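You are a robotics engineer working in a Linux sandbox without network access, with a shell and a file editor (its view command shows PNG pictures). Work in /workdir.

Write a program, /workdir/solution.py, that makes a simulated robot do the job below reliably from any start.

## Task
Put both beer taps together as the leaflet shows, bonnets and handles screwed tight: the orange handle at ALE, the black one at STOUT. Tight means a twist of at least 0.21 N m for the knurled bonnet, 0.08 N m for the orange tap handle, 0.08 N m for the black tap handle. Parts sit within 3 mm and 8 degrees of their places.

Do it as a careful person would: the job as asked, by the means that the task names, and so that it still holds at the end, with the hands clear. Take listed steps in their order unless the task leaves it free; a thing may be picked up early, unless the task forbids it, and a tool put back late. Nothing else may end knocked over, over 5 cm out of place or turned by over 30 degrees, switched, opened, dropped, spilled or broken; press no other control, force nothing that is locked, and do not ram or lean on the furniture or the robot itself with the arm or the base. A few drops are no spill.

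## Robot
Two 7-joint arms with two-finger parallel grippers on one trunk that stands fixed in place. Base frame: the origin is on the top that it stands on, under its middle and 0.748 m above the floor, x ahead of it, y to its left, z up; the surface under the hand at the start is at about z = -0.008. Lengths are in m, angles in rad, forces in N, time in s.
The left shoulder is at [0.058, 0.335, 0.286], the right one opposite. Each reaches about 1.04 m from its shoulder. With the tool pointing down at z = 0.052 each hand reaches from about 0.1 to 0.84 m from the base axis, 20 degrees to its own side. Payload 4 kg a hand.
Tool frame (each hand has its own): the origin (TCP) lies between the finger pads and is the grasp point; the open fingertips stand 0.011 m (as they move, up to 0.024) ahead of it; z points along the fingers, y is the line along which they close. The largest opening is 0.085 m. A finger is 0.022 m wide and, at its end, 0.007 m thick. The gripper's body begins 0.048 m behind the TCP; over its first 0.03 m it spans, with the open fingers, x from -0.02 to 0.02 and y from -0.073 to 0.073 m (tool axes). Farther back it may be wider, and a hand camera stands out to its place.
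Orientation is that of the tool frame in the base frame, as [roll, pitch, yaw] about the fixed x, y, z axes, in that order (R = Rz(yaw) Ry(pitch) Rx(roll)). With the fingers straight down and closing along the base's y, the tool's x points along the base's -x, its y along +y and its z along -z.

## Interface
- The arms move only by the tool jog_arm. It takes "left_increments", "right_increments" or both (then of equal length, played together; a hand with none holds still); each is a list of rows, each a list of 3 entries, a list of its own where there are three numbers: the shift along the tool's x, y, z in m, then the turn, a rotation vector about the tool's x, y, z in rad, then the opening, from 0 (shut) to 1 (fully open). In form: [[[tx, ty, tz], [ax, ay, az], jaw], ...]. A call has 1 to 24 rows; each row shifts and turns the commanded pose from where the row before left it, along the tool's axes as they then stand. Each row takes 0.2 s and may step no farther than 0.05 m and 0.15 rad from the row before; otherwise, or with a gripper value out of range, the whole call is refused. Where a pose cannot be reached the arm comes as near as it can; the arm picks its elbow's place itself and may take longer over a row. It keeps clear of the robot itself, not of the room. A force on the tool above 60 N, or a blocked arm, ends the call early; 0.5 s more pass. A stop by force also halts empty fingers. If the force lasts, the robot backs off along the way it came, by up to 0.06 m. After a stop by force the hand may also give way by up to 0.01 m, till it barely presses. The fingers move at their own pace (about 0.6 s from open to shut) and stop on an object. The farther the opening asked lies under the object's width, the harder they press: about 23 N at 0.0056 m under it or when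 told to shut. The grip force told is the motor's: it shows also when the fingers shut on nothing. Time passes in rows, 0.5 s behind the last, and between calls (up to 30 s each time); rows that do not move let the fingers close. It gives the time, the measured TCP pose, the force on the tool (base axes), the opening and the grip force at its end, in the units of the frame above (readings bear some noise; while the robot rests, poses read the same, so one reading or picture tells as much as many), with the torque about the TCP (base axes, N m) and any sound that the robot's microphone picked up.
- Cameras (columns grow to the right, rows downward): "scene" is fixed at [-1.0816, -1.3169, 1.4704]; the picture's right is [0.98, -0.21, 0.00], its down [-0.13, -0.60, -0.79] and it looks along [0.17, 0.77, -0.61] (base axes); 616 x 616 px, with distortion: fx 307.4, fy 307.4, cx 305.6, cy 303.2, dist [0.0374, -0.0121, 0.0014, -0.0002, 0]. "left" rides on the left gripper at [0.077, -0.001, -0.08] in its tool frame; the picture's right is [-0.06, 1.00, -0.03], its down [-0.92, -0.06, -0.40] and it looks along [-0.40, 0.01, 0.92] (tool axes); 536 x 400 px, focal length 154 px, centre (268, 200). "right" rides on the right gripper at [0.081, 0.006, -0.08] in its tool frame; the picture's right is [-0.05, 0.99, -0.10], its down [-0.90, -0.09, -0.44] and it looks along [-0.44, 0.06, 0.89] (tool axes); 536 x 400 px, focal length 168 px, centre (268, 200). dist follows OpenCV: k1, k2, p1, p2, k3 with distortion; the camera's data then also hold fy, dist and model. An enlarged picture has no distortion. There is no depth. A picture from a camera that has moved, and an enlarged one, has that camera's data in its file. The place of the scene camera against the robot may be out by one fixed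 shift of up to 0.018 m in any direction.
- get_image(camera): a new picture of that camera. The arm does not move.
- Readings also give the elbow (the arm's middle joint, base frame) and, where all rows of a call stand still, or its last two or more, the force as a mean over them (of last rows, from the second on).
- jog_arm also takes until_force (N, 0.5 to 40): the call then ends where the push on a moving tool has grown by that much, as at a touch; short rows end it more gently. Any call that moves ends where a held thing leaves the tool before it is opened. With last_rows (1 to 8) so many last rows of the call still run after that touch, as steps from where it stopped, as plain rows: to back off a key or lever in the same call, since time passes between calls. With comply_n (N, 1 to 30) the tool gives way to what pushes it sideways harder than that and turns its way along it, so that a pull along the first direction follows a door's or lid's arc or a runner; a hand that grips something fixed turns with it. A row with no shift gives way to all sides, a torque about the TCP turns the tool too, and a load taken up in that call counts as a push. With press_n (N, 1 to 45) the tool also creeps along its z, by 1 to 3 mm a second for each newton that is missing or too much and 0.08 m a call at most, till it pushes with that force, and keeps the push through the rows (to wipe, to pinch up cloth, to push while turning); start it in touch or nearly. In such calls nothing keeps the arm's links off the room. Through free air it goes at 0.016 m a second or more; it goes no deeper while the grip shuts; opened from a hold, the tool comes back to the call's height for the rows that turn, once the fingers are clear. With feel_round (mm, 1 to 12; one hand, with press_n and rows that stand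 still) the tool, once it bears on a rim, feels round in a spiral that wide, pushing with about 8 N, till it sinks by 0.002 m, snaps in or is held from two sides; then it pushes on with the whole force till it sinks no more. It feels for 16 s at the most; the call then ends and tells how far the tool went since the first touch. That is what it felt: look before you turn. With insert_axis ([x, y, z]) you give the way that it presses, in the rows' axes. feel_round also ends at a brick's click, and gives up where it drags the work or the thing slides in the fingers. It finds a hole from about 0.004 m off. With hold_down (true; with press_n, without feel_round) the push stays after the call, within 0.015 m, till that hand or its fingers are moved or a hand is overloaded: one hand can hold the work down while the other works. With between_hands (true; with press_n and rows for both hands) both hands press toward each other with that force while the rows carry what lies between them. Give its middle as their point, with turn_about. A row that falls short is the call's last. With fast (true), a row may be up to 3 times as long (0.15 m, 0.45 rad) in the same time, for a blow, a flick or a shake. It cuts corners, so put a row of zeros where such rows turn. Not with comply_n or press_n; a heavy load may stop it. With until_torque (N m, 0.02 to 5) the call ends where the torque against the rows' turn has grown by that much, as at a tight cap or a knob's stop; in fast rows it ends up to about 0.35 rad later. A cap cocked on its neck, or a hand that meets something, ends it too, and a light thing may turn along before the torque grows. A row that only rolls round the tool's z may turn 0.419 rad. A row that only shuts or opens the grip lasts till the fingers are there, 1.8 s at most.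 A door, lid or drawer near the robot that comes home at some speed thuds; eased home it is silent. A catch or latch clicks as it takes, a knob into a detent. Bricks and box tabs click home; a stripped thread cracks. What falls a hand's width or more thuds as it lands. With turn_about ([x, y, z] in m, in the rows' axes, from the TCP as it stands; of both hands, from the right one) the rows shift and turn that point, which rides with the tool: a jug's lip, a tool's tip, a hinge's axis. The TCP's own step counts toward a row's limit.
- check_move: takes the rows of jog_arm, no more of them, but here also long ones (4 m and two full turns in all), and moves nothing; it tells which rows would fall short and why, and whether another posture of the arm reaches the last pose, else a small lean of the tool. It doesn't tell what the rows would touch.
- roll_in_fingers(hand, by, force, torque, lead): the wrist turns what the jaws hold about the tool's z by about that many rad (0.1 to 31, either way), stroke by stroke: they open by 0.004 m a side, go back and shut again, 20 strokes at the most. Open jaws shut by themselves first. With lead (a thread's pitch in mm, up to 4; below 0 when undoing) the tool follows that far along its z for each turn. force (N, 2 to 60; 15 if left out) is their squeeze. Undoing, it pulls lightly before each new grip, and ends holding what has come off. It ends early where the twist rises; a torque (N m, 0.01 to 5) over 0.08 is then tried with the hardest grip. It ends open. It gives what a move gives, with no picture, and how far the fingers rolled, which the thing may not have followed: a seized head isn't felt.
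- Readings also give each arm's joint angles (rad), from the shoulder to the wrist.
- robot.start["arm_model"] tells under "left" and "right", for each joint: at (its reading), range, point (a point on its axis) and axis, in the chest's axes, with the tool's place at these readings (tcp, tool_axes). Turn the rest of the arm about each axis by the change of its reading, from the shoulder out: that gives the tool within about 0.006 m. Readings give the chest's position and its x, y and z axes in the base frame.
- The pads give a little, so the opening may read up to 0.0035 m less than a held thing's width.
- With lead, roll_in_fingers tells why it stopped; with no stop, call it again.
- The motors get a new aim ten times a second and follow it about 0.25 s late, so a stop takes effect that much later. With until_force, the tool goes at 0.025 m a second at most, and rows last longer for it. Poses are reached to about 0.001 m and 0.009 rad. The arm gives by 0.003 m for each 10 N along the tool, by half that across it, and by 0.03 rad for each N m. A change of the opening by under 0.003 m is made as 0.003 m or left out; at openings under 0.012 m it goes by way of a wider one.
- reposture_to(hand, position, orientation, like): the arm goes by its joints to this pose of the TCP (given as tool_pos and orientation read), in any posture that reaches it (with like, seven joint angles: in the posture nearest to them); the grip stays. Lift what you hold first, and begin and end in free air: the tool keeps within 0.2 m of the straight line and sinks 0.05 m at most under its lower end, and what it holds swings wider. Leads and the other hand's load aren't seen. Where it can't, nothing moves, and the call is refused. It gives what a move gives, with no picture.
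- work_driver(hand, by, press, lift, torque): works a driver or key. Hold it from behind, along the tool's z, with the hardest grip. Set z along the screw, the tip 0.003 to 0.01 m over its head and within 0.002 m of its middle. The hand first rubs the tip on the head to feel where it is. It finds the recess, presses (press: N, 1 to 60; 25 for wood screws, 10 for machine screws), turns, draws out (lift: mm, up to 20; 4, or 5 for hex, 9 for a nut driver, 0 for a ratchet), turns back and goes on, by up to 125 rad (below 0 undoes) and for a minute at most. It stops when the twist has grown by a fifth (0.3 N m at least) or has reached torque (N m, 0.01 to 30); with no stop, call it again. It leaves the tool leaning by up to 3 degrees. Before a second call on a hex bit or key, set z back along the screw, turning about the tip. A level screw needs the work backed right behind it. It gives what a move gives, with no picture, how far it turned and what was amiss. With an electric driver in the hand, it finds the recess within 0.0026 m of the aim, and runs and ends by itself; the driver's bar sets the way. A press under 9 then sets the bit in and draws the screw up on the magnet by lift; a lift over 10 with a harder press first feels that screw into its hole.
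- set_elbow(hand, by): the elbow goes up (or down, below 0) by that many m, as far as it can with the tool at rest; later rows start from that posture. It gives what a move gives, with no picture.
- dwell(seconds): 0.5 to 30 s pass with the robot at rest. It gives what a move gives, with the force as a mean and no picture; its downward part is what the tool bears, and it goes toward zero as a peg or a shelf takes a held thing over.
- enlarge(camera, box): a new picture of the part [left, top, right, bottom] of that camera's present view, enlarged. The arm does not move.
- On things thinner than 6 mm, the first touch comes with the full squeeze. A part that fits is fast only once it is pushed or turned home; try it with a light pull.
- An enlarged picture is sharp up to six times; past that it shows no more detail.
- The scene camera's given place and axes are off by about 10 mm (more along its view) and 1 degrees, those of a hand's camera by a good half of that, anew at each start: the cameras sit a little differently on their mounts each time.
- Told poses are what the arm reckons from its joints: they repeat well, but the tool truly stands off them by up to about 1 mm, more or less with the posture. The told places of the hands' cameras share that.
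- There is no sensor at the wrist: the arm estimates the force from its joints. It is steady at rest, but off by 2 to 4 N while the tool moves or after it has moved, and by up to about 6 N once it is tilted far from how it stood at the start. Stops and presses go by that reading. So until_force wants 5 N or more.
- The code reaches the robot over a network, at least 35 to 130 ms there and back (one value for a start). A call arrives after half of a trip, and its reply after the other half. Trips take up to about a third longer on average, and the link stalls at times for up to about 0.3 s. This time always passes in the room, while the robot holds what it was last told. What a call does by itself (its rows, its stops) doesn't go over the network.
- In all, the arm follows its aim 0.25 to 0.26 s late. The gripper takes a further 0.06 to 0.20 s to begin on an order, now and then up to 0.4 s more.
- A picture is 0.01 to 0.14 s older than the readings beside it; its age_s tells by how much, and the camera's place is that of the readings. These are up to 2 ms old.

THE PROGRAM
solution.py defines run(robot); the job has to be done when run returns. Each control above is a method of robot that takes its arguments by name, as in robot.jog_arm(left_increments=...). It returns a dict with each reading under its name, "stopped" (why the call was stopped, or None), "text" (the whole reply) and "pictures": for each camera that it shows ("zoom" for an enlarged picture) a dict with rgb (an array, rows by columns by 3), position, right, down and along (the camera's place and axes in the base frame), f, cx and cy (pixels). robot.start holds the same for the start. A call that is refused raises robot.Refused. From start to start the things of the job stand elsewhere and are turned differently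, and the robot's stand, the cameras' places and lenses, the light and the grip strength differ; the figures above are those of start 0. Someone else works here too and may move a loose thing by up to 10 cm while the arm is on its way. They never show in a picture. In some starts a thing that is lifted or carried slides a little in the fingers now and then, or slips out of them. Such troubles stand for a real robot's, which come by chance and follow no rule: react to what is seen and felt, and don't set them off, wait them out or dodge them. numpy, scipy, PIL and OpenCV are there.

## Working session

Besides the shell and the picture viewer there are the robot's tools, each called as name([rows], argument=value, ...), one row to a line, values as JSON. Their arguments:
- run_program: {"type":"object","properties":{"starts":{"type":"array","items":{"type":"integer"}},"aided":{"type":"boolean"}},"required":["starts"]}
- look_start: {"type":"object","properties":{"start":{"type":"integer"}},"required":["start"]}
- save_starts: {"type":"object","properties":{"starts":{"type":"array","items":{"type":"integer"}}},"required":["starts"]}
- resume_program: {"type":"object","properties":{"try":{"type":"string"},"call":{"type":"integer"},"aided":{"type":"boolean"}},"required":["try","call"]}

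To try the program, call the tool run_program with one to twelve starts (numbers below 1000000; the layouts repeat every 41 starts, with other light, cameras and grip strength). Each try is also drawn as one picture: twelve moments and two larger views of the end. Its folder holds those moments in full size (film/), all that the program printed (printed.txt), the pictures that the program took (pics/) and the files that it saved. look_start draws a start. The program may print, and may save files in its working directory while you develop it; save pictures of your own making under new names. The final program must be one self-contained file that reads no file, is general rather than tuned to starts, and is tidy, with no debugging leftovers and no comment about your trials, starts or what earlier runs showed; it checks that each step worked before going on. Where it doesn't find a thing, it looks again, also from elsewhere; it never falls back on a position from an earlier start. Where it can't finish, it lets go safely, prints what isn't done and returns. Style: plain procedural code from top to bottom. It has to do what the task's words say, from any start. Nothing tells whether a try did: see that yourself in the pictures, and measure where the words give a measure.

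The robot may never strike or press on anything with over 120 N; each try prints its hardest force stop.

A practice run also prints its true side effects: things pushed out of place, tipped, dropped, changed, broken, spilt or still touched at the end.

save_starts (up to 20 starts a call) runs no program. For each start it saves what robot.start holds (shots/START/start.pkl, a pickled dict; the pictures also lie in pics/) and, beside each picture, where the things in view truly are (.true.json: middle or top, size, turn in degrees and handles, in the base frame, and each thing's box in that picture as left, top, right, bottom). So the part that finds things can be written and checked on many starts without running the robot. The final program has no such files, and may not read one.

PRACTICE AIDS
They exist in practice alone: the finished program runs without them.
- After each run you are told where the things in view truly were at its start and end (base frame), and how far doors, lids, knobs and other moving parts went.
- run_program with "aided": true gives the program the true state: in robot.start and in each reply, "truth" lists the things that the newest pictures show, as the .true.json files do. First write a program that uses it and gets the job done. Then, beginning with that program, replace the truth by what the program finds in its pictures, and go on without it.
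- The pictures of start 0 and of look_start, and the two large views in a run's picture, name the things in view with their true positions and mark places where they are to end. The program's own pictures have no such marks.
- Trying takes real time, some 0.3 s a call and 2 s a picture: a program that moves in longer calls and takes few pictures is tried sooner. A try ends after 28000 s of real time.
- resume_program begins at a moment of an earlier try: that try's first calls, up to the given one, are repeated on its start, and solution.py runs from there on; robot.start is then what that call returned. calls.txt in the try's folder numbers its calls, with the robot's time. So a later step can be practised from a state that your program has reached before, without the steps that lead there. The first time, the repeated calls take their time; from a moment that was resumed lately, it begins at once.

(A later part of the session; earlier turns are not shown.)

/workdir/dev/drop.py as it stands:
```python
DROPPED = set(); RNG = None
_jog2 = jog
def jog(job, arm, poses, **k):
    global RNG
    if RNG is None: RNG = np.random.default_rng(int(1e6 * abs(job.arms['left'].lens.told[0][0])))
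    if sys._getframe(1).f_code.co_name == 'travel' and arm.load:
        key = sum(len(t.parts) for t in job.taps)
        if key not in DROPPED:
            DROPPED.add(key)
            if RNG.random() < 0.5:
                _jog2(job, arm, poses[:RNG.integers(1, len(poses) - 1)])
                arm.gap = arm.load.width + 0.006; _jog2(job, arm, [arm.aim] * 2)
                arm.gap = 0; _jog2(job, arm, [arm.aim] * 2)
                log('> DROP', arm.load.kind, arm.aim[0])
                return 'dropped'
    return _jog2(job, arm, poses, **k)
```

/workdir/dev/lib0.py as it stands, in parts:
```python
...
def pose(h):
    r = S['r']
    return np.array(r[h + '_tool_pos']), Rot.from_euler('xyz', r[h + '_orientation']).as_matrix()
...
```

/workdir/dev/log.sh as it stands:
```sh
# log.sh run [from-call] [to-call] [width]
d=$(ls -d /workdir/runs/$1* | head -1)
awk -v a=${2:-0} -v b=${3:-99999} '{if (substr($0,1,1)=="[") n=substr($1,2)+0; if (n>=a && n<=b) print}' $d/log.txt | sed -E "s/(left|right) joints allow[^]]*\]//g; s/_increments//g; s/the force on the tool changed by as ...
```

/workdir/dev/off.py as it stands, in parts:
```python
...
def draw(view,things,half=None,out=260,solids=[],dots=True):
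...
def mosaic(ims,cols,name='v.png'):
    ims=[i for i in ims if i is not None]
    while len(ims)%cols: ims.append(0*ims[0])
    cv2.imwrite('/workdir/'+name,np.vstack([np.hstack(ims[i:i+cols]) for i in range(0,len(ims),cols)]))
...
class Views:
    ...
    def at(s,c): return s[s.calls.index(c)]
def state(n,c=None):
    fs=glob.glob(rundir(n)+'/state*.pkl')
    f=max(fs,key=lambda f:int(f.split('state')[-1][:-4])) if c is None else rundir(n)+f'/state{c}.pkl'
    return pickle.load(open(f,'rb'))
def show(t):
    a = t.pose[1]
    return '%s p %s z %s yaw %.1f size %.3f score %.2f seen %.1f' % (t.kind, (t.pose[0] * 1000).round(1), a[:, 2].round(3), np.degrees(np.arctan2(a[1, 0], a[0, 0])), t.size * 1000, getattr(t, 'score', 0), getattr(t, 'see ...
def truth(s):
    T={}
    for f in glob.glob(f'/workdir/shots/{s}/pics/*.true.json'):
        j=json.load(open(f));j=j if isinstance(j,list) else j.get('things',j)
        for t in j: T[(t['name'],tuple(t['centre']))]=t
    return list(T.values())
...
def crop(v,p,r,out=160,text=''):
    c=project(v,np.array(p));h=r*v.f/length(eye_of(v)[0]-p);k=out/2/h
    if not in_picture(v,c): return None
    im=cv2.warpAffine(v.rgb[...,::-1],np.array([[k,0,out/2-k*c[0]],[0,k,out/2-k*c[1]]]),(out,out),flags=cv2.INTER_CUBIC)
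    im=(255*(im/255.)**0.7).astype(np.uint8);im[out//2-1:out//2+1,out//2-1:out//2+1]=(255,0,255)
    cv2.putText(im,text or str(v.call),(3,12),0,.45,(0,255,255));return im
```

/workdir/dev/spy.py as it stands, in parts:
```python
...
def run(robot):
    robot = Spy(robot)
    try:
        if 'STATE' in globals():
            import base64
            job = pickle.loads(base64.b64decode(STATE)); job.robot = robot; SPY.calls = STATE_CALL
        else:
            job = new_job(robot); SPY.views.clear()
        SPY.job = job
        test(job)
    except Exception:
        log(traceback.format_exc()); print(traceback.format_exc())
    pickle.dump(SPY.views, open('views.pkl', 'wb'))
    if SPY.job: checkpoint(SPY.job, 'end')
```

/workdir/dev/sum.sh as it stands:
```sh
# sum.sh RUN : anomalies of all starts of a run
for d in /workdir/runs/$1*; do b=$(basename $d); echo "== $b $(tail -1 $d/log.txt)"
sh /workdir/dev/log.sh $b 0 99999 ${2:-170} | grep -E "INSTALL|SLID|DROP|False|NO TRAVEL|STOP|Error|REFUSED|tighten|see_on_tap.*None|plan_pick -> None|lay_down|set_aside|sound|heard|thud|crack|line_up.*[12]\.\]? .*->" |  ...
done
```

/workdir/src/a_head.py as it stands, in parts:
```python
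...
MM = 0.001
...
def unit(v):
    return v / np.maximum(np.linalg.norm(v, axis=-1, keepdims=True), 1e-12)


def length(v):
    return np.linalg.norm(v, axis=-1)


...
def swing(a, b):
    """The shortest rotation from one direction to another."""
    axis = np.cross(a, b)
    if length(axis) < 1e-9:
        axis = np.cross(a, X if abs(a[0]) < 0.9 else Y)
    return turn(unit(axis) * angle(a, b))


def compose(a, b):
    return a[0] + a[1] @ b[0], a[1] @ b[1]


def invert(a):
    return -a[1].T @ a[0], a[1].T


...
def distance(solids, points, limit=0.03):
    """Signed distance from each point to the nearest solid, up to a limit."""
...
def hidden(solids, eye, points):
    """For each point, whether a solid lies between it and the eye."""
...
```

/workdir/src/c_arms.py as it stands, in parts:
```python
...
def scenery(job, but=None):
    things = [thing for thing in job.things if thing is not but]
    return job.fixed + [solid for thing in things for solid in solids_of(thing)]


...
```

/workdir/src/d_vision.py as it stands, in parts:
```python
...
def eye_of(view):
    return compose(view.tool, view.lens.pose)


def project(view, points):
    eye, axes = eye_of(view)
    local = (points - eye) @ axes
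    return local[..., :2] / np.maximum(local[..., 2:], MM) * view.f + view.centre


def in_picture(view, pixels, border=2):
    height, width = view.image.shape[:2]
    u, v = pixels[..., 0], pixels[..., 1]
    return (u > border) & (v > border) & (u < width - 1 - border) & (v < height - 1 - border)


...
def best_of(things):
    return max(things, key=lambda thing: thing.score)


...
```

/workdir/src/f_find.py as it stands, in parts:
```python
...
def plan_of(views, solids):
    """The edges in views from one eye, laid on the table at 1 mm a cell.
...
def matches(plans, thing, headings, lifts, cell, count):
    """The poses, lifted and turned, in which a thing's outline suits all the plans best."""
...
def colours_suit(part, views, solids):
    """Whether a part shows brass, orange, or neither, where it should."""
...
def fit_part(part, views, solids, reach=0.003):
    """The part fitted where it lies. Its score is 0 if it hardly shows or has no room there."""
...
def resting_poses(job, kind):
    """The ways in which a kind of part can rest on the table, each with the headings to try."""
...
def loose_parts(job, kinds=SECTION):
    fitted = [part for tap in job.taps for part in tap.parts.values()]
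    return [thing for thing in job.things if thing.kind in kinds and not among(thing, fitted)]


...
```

```bash
cd /workdir && sed -i 's/log(traceback.format_exc()); print(traceback.format_exc())/log(traceback.format_exc()); print(traceback.format_exc().splitlines()[-1])/' dev/spy.py && sed -i 's/ | grep -v "pick -> False" / | grep -v "pick -> False\\|NO TRAVEL line_up\\|put_on.*False\\|raise Runtime" | uniq /' dev/sum.sh && sh dev/sum.sh 029 130
```

```text
== 029_start45 [536 876 cpu218] CHECKPOINT 536 end
  #INSTALL ALE
[122 177] . {right: 2} p [0.3094, -0.1048, 0.1556] F [0.6, 0.3, -0.3] M [-0.08, 0.05, 0.07] gap 0.0127 0.1 el4 | heard: thud, thud
[123 179] > DROP lever [ 0.3084 -0.1053 0.1554]
[123 179] > line_up right ALE [0. 0. 0.] -> False (<lever p [-0.6 -0.8 27.6] z [-0.001 -0.003 -1. ] score 0.61 seen 0.8>, rise 50.
[129 183] > see_on_tap right ALE lever -> None None
  #INSTALL STOUT
[200 275] > fit_load -> <lever p [242.9 -95.2 50.2] z [-0.995 0.003 -0.097] score 0.38 seen 0.8> moved [-0.6 1. -0.2] turn 2 SLID
[205 286] > lay_down left -> None 
  #INSTALL ALE
[378 556] > STOP jog twist stopped in row 20 (left hand): the torque grew by the amount asked
  #INSTALL ALE
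[483 799] . {right: 2} p [0.3494, -0.0117, 0.1449] F [1.3, 0.9, 0.1] M [-0.16, 0.14, -0.01] gap 0.0224 0.1 el5 | heard: thud
[484 800] > DROP collar [ 0.3502 -0.0119 0.1449]
[484 800] > line_up right ALE [0. 0. 0.] -> False (<collar p [ 0.5 -0.9 22.3] z [ 0.009 0. -1. ] score 0.84 seen 1.0>, rise 36.6)
[491 806] > see_on_tap right ALE collar -> None None
  #INSTALL STOUT
[536 876] > plan_pick -> None 
[536 876] > set_aside [1] -> None 
[536 876] > plan_pick -> None 
[536 876] > set_aside [1] -> None 
[536 876] > plan_pick -> None 
[536 876] > set_aside [1] -> None 
[536 876] > plan_pick -> None 
[536 876] > set_aside [1] -> None 
[536 876] > plan_pick -> None 
[536 876] > set_aside [1] -> None 
[536 876] > plan_pick -> None 
[536 876] > set_aside [1] -> None 
[536 876] > plan_pick -> None 
RuntimeError: too many attempts
 [] grip 0 [] grip 0
== 029_start46 [176 249 cpu68] CHECKPOINT 176 end
  #INSTALL ALE
[120 174] . {right: 2} p [0.3187, -0.1183, 0.1598] F [1.4, 0.0, 0.0] M [0.22, 0.11, 0.07] gap 0.0139 0.0 el1 | heard: thud
[121 175] > DROP lever [ 0.319 -0.1182 0.1594]
[121 175] > line_up right ALE [0. 0. 0.] -> False (<lever p [-0.7 -0. 28.8] z [ 0. -0.002 -1. ] score 0.62 seen 0.8>, rise 44.3)
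[127 180] > see_on_tap right ALE lever -> None None
  #INSTALL STOUT
[176 249] > plan_pick -> None 
[176 249] > set_aside [1] -> None 
[176 249] > plan_pick -> None 
[176 249] > set_aside [1] -> None 
[176 249] > plan_pick -> None 
[176 249] > set_aside [1] -> None 
[176 249] > plan_pick -> None 
[176 249] > set_aside [1] -> None 
[176 249] > plan_pick -> None 
[176 249] > set_aside [1] -> None 
[176 249] > plan_pick -> None 
[176 249] > set_aside [1] -> None 
[176 249] > plan_pick -> None 
RuntimeError: too many attempts

== 029_start47 [183 258 cpu59] CHECKPOINT 183 end
  #INSTALL ALE
[122 179] . {right: 2} p [0.3816, -0.1083, 0.1438] F [1.0, 1.3, 1.9] M [-0.31, 0.1, 0.13] gap 0.0139 0.1 el7 | heard: thud
[123 180] > DROP lever [ 0.3813 -0.108 0.1441]
[123 180] > line_up right ALE [0. 0. 0.] -> False (<lever p [-0.1 0.1 28.6] z [ 0.001 0.004 -1. ] score 0.68 seen 0.8>, rise 23.8)
[130 187] > see_on_tap right ALE lever -> None None
[168 238] > fit_load -> <lever p [302.3 215.6 69.6] z [ 0.006 -0.007 1. ] score 0.66 seen 0.8> moved [ 0.3 -0.1 15.5] turn 0 SLID
  #INSTALL STOUT
[183 258] > plan_pick -> None 
[183 258] > set_aside [1] -> None 
[183 258] > plan_pick -> None 
[183 258] > set_aside [1] -> None 
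[183 258] > plan_pick -> None 
[183 258] > set_aside [1] -> None 
[183 258] > plan_pick -> None 
[183 258] > set_aside [1] -> None 
[183 258] > plan_pick -> None 
[183 258] > set_aside [1] -> None 
[183 258] > plan_pick -> None 
[183 258] > set_aside [1] -> None 
[183 258] > plan_pick -> None 
RuntimeError: too many attempts

== 029_start48 [309 427 cpu126] CHECKPOINT 309 end
  #INSTALL ALE
[121 174] . {right: 2} p [0.3184, -0.0295, 0.1769] F [1.4, -1.2, 1.5] M [0.1, 0.28, 0.08] gap 0.0137 0.0 el3 | heard: thud, thud, 
[122 175] > DROP lever [ 0.3202 -0.0295 0.1768]
[122 175] > line_up right ALE [0. 0. 0.] -> False (<lever p [ 0.3 -0.3 28.8] z [-0.004 -0.002 -1. ] score 0.72 seen 0.8>, rise 56.
[128 179] > see_on_tap right ALE lever -> None None
[160 219] > fit_load -> <lever p [259.3 -49. 60.1] z [-0.927 0.371 -0.047] score 0.53 seen 0.4> moved [-1.2 -0.4 2.9] turn 0 SLID
  #INSTALL ALE
[251 350] > DROP washer [0.3203 0.0455 0.1823]
[251 350] > line_up left ALE [0. 0. 0.] -> False (<washer p [-0.5 0.2 21.4] z [-0.007 0.001 -1. ] score 0.86 seen 1.0>, rise 71.1)
[257 355] > see_on_tap left ALE washer -> None None
  #INSTALL STOUT
[309 427] > plan_pick -> None 
[309 427] > set_aside [1] -> None 
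[309 427] > plan_pick -> None 
[309 427] > set_aside [1] -> None 
[309 427] > plan_pick -> None 
[309 427] > set_aside [1] -> None 
[309 427] > plan_pick -> None 
[309 427] > set_aside [1] -> None 
[309 427] > plan_pick -> None 
[309 427] > set_aside [1] -> None 
[309 427] > plan_pick -> None 
[309 427] > set_aside [1] -> None 
[309 427] > plan_pick -> None 
RuntimeError: too many attempts

== 029_start63 [299 395 cpu92] CHECKPOINT 299 end
[7 15] > NO TRAVEL learn_bench left [0.5392 0.0646 0.39 ] [0.33 0.22 0.39] [ 0. 0. -1.]
  #INSTALL STOUT
[212 296] . {right: 2} p [0.3431, 0.1016, 0.158] F [-2.1, -0.1, 0.0] M [0.01, -0.24, -0.06] gap 0.0257 0.1 el4 | heard: thud
[213 297] > DROP washer [0.3422 0.1013 0.1572]
[213 297] > line_up right STOUT [0. 0. 0.] -> False (<washer p [ 0.6 -1.5 20.8] z [-0.003 -0.003 -1. ] score 0.83 seen 1.0>, rise 
[219 302] > see_on_tap right STOUT washer -> None None
[237 311] > plan_pick -> None 
[261 366] > lay_down left -> None 
[299 395] > set_aside [2] -> None 
[299 395] > plan_pick -> None 
[299 395] > set_aside [1] -> None 
[299 395] > plan_pick -> None 
[299 395] > set_aside [1] -> None 
[299 395] > plan_pick -> None 
[299 395] > set_aside [1] -> None 
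[299 395] > plan_pick -> None 
[299 395] > set_aside [1] -> None 
[299 395] > plan_pick -> None 
RuntimeError: too many attempts

== 029_start77 [948 1426 cpu231] CHECKPOINT 948 end
  #INSTALL ALE
[199 294] > DROP washer [0.3998 0.1067 0.113 ]
[199 294] > line_up left ALE [0. 0. 0.] -> False (<washer p [-1.2 0.6 21.5] z [-0.005 -0.001 -1. ] score 0.83 seen 1.0>, rise 14.7
[205 299] > see_on_tap left ALE washer -> None None
[237 337] > STOP jog set_gap stopped in row 2 (left hand): the held thing left the tool
[239 340] > grasp -> False 
[265 360] > inspect left <washer p [390. 102.7 11. ] z [ 0. -0. 1.] score 0.84 seen 7.5> -> False 
  #INSTALL STOUT
[329 455] > DROP washer [0.3757 0.0814 0.1109]
[329 455] > line_up right STOUT [0. 0. 0.] -> False (<washer p [-0.1 -0.1 22.8] z [-0.004 0. -1. ] score 0.81 seen 1.0>, rise 10.9
[335 460] > see_on_tap right STOUT washer -> None None
  #INSTALL ALE
[399 538] . {right: 2} p [0.2833, 0.0685, 0.1587] F [-0.3, -0.4, -0.8] M [-0.02, -0.09, -0.09] gap 0.0333 0.0 el9 | heard: thud
[400 539] > DROP bonnet [0.2842 0.0685 0.1577]
[400 539] > line_up right ALE [0. 0. 0.] -> False (<bonnet p [ 0.3 -0.2 19.8] z [ 0.003 0.001 -1. ] score 0.69 seen 1.0>, rise 63.
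[407 545] > see_on_tap right ALE bonnet -> None None
  #INSTALL STOUT
[504 766] > fit_load -> <bonnet p [318.7 73.9 60. ] z [-0.008 -0.009 -1. ] score 0.41 seen 0.9> moved [0.1 0.2 0.1] turn 1 SLID
[507 772] . {left: 2} p [0.3229, 0.0509, 0.2448] F [0.4, 0.5, -2.2] M [-0.36, 0.06, -0.19] gap 0.0333 0.0 el2 | heard: thud, thud
[508 774] > DROP bonnet [0.3227 0.0506 0.2443]
[508 774] > NO TRAVEL hand_over left [0.3227 0.0506 0.2443] [0.3282 0.0208 0.3865] [-0.0097 -0.9999 0.0062]
[508 774] > hand_over left STOUT -> False 
[541 816] > fit_load -> <bonnet p [527.7 108.6 56.4] z [ 0.002 -0.007 -1. ] score 0.36 seen 0.9> moved [ 0.5 0.1 -0.2] turn 1 SLID
[547 830] > lay_down left -> None 
[585 879] > fit_load -> <bonnet p [328.4 -0.2 381.2] z [-0.009 -1. 0.013] score 0.39 seen 0.9> moved [-0.6 -0.1 0.3] turn 1 SLID
  #INSTALL STOUT
[699 1153] . {right: 2} p [0.3582, -0.0988, 0.1337] F [1.3, -1.1, 0.1] M [0.13, 0.16, -0.16] gap 0.0224 0.1 el7 | heard: thud
[700 1154] > DROP collar [ 0.3576 -0.0992 0.1336]
[700 1154] > line_up right STOUT [0. 0. 0.] -> False (<collar p [ 0.2 -0.1 22.2] z [-0.004 -0.002 -1. ] score 0.79 seen 1.0>, rise
[707 1161] > see_on_tap right STOUT collar -> None None
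[776 1230] > NO TRAVEL grasp left [ 0.2365 -0.3466 0.1394] [ 0.1907 -0.3434 0.0903] [ 0.0388 -0.2681 -0.9626]
[776 1230] > grasp -> False 
[776 1230] > set_aside [1] -> None 
[786 1248] > plan_pick -> None 
[786 1248] > set_aside [1] -> None 
[786 1248] > plan_pick -> None 
[826 1280] > plan_pick -> None 
[867 1328] > plan_pick -> None 
[907 1379] > plan_pick -> None 
[948 1426] > plan_pick -> None 
RuntimeError: too many attempts
 [] grip 0 [] grip 0
```

```bash
cd /workdir/dev && cat > qstuck.py <<'EOF'
from off import *
CASES=[('029_start45','collar'),('029_start46','lever'),('029_start47','lever'),('029_start48','washer'),('029_start63','washer')]
if __name__=='__main__':
  ims=[]
  for r,kind in CASES+[('029_start77','collar')]:
    job=state(r);V=Views(r)
    parts=loose_parts(job,[kind])
    p=parts[0].pose[0] if parts else np.array([.482,-.098,0])
    for q in parts: print(r,show(q),'in stand',(compose(invert(job.stand.pose),q.pose)[0]/job.size).round(0))
    n=0
    for i in range(len(V)-1,0,-1):
        d=V.V[i];v=Record(**d,image=np.zeros((400,536)))
        if in_picture(v,project(v,p),30) and not hidden(job.fixed+d['blockers'],eye_of(v)[0],p[None])[0] and length(eye_of(v)[0]-p)>.28:
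            ims.append(crop(V[i],p,0.09,250,'%s %d'%(r[9:],d['call'])));n+=1
            if n==2: break
    ims+=[ims[-1]*0]*(2-n)
  mosaic(ims[::2]+ims[1::2],6)
EOF
python3 qstuck.py
```

```text
029_start45 collar p [337.9  40.8  -1.5] z [-0.016  0.024  1.   ] yaw 0.0 size 0.929 score 0.78 seen 3.6 in stand [87.  4.  4.]
029_start46 lever p [264.5 -76.5  -4.6] z [-0.999  0.003 -0.035] yaw 91.6 size 1.029 score 0.42 seen 4.4 in stand [  12. -117.   -0.]
029_start47 lever p [362.9 -64.2  -3.8] z [-0.389  0.918 -0.076] yaw -157.1 size 1.067 score 0.62 seen 4.1 in stand [187.   7.  -1.]
029_start48 washer p [325.1  -9.5   4.4] z [ 0.019 -0.131  0.991] yaw -0.1 size 1.026 score 0.80 seen 1.2 in stand [78.  5.  3.]
029_start63 washer p [347.6 112.2   3.4] z [-0.164  0.06   0.985] yaw 0.4 size 1.036 score 0.79 seen 5.0 in stand [ 96. 100.   5.]
```

View /workdir/v.png

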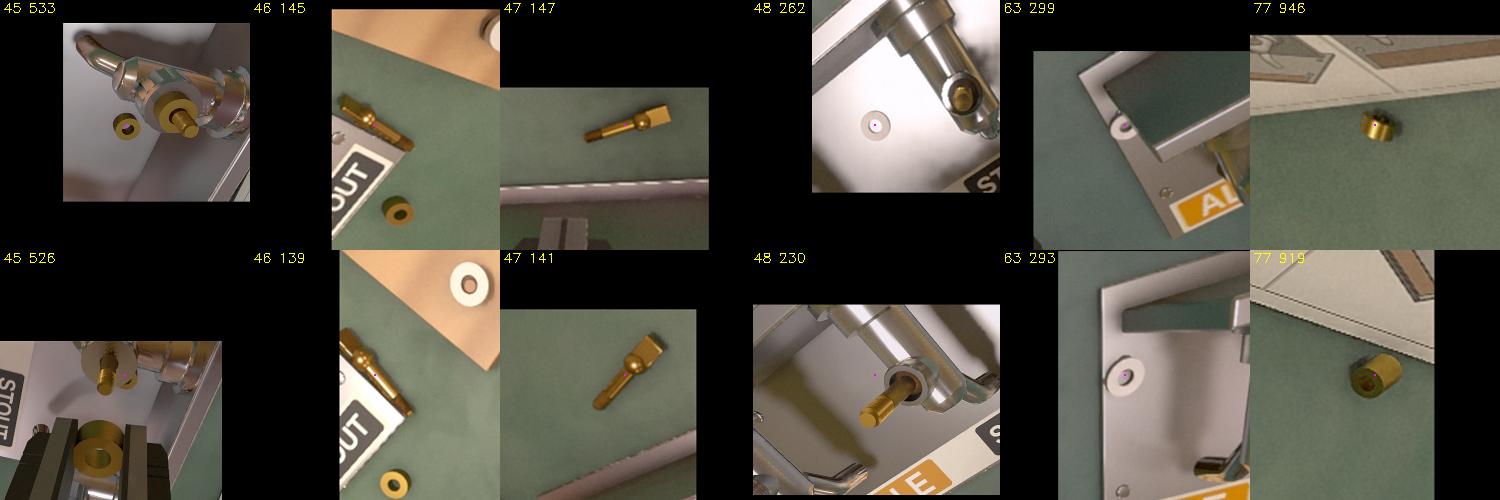

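```bash
cd /workdir/dev; cat > q.py <<'EOF'
from off import *
ims=[]
def P(kind,job,p,z): return Record(kind=kind,size=job.size,pose=(np.array(p)*MM,swing(Z,unit(np.array(z,float)))))
V=Views('029_start77');job=state('029_start77')
for c,p,z in ((504,[318.7,73.9,60],[-0.008,-0.009,-1]),(541,[527.7,108.6,56.4],[0,0,-1]),(585,[328.4,-0.2,381.2],[-0.009,-1,0.013])):
    ims.append(draw(V.at(c),[P('bonnet',job,p,z)],out=330))
W=[V.at(c) for c in V.calls if 907<c<=948]
best=best_of([fit_part(P('collar',job,[482,-98,0],[np.cos(a),np.sin(a),0]),W,scenery(job)) for a in np.arange(0,np.pi,.3)])
print(show(best),colours_suit(best,W,scenery(job)),distance(scenery(job),best.pose[0]))
ims+=[i for i in [draw(v,[best],out=330,solids=scenery(job)) for v in W] if i is not None][:5]
mosaic(ims,4)
st=[W[i:i+4] for i in range(0,len(W),4)];plans=[plan_of(v,job.fixed) for v in st]
for thing,h in resting_poses(job,'collar'):
    for g in matches(plans,thing,h,np.arange(0,0.024,0.003),2,30): print('%.2f %.0f %d'%(g.rough,1000*length(g.pose[0]-best.pose[0]),colours_suit(g,W,scenery(job))),end=' | ')
    print()
EOF
python3 q.py; sh log.sh 029_start77 707 790 200 | grep -E "collar|set_aside|plan_pick" | uniq | head -20
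```

```text
collar p [481.9 -98.8   0.2] z [-0.607  0.795 -0.009] yaw 37.7 size 0.924 score 0.49 seen 4.7 True 0.009054406407969666
0.28 249 0 | 0.25 1 1 | 0.23 231 1 | 0.22 250 0 | 0.21 250 0 | 0.18 322 1 | 0.18 325 1 | 0.17 244 1 | 0.17 271 1 | 0.15 157 0 | 0.14 226 0 | 0.14 210 0 | 0.13 158 0 | 0.13 156 0 | 0.13 156 0 | 0.13 158 0 | 0.13 158 0 | 0.13 137 0 | 0.13 229 1 | 0.13 218 0 | 0.13 368 1 | 0.12 359 1 | 0.12 382 1 | 0.12 285 1 | 0.12 168 0 | 0.12 211 0 | 0.11 271 0 | 0.11 204 0 | 0.11 550 0 | 0.11 548 0 | 
0.22 273 1 | 0.22 380 1 | 0.21 246 0 | 0.21 248 0 | 0.19 245 0 | 0.18 248 0 | 0.18 404 0 | 0.17 0 1 | 0.17 250 1 | 0.16 209 1 | 0.15 210 0 | 0.14 215 0 | 0.14 359 0 | 0.14 231 1 | 0.14 266 1 | 0.14 365 1 | 0.13 435 0 | 0.13 584 0 | 0.13 587 0 | 0.13 600 0 | 0.13 595 0 | 0.13 597 0 | 0.13 440 0 | 0.13 443 0 | 0.13 440 0 | 0.13 441 0 | 0.13 442 0 | 0.13 439 0 | 0.13 442 0 | 0.13 225 1 | 
[707 1161] > see_on_tap right STOUT collar -> None None
 collar p [301.9 28.6 85.6] z [0.005 0.003 1. ] score 0.78 seen 1.7
[765 1205] > plan_pick -> left <orange handle p [ 201.5 -350.6 17.8] z [ 0.985 -0.156 0.07 ] score 0.66 seen 3.6> <grip p [ 190. -344. 34.] z [ 0.03 -0.27 -0.96] gap 33 cost 1.35> 
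[773 1230] > plan_pick -> left <orange handle p [ 202.3 -349.9 19.3] z [ 0.984 -0.155 0.083] score 0.66 seen 3.6> <grip p [ 191. -343. 35.] z [ 0.04 -0.27 -0.96] gap 33 cost 1.04> 
[776 1230] > set_aside [1] -> None 
[776 1230] > plan_pick -> right <black handle p [ 308. -252.6 5.1] z [ 0.013 1. -0.006] score 0.40 seen 3.4> <grip p [ 313. -253. 22.] z [-0.26 -0. -0.97] gap 35 cost 1.15> 
[786 1248] > plan_pick -> None 
[786 1248] > set_aside [1] -> None 
[786 1248] > plan_pick -> None 
```

View /workdir/v.png

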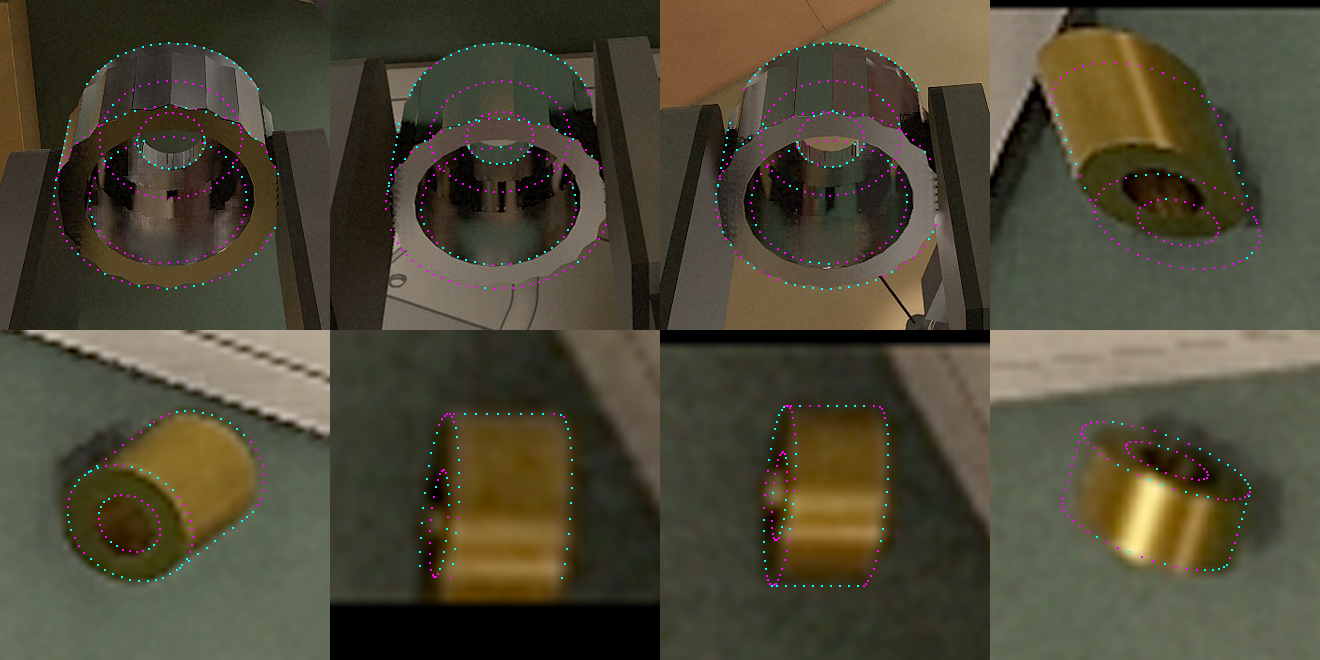

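```bash
cd /workdir/dev && grep "black handle" ../runs/029_start77/log.txt | sed 's/  */ /g' | uniq | cut -c1-170 | head; cat > q.py <<'EOF'
from off import *
V=Views('029_start77');job=state('029_start77')
h=loose_parts(job,['black handle'])[0];print(show(h))
W=[V.at(c) for c in V.calls if 776<c<=786]+[V.at(c) for c in V.calls if 80<c<=105]
ims=[i for i in [draw(v,[h],out=330,solids=scenery(job,h)) for v in W] if i is not None][:8]
mosaic(ims,4)
print([t for t in truth(36) if 'black' in t['name']])
EOF
python3 q.py
```

```text
 black handle p [ 308. -252.6 5.1] z [ 0.013 1. -0.006] yaw 179.3 size 0.924 score 0.40 seen 3.4
[776 1230 cpu149] > plan_pick -> right <black handle p [ 308. -252.6 5.1] z [ 0.013 1. -0.006] yaw 179.3 size 0.924 score 0.40 seen 3.4> <grip p [ 313. -253. 22.] z [-0.2
[786 1248 cpu150] > inspect right <black handle p [ 305. -255.2 -11.1] z [0.102 0.975 0.196] yaw 174.2 size 0.924 score 0.40 seen 3.4> -> True 
 black handle p [ 305. -255.2 -11.1] z [0.102 0.975 0.196] yaw 174.2 size 0.924 score 0.40 seen 3.4
black handle p [ 305.  -255.2  -11.1] z [0.102 0.975 0.196] yaw 174.2 size 0.924 score 0.40 seen 3.4
[{'name': 'black tap handle', 'centre': [0.306, -0.257, 0.013], 'size': [0.025, 0.025, 0.097], 'yaw': 54.0, 'tilt': 105, 'foot_top_z': [-0.013, 0.039], 'box': [59, 95, 123, 110]}]
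```

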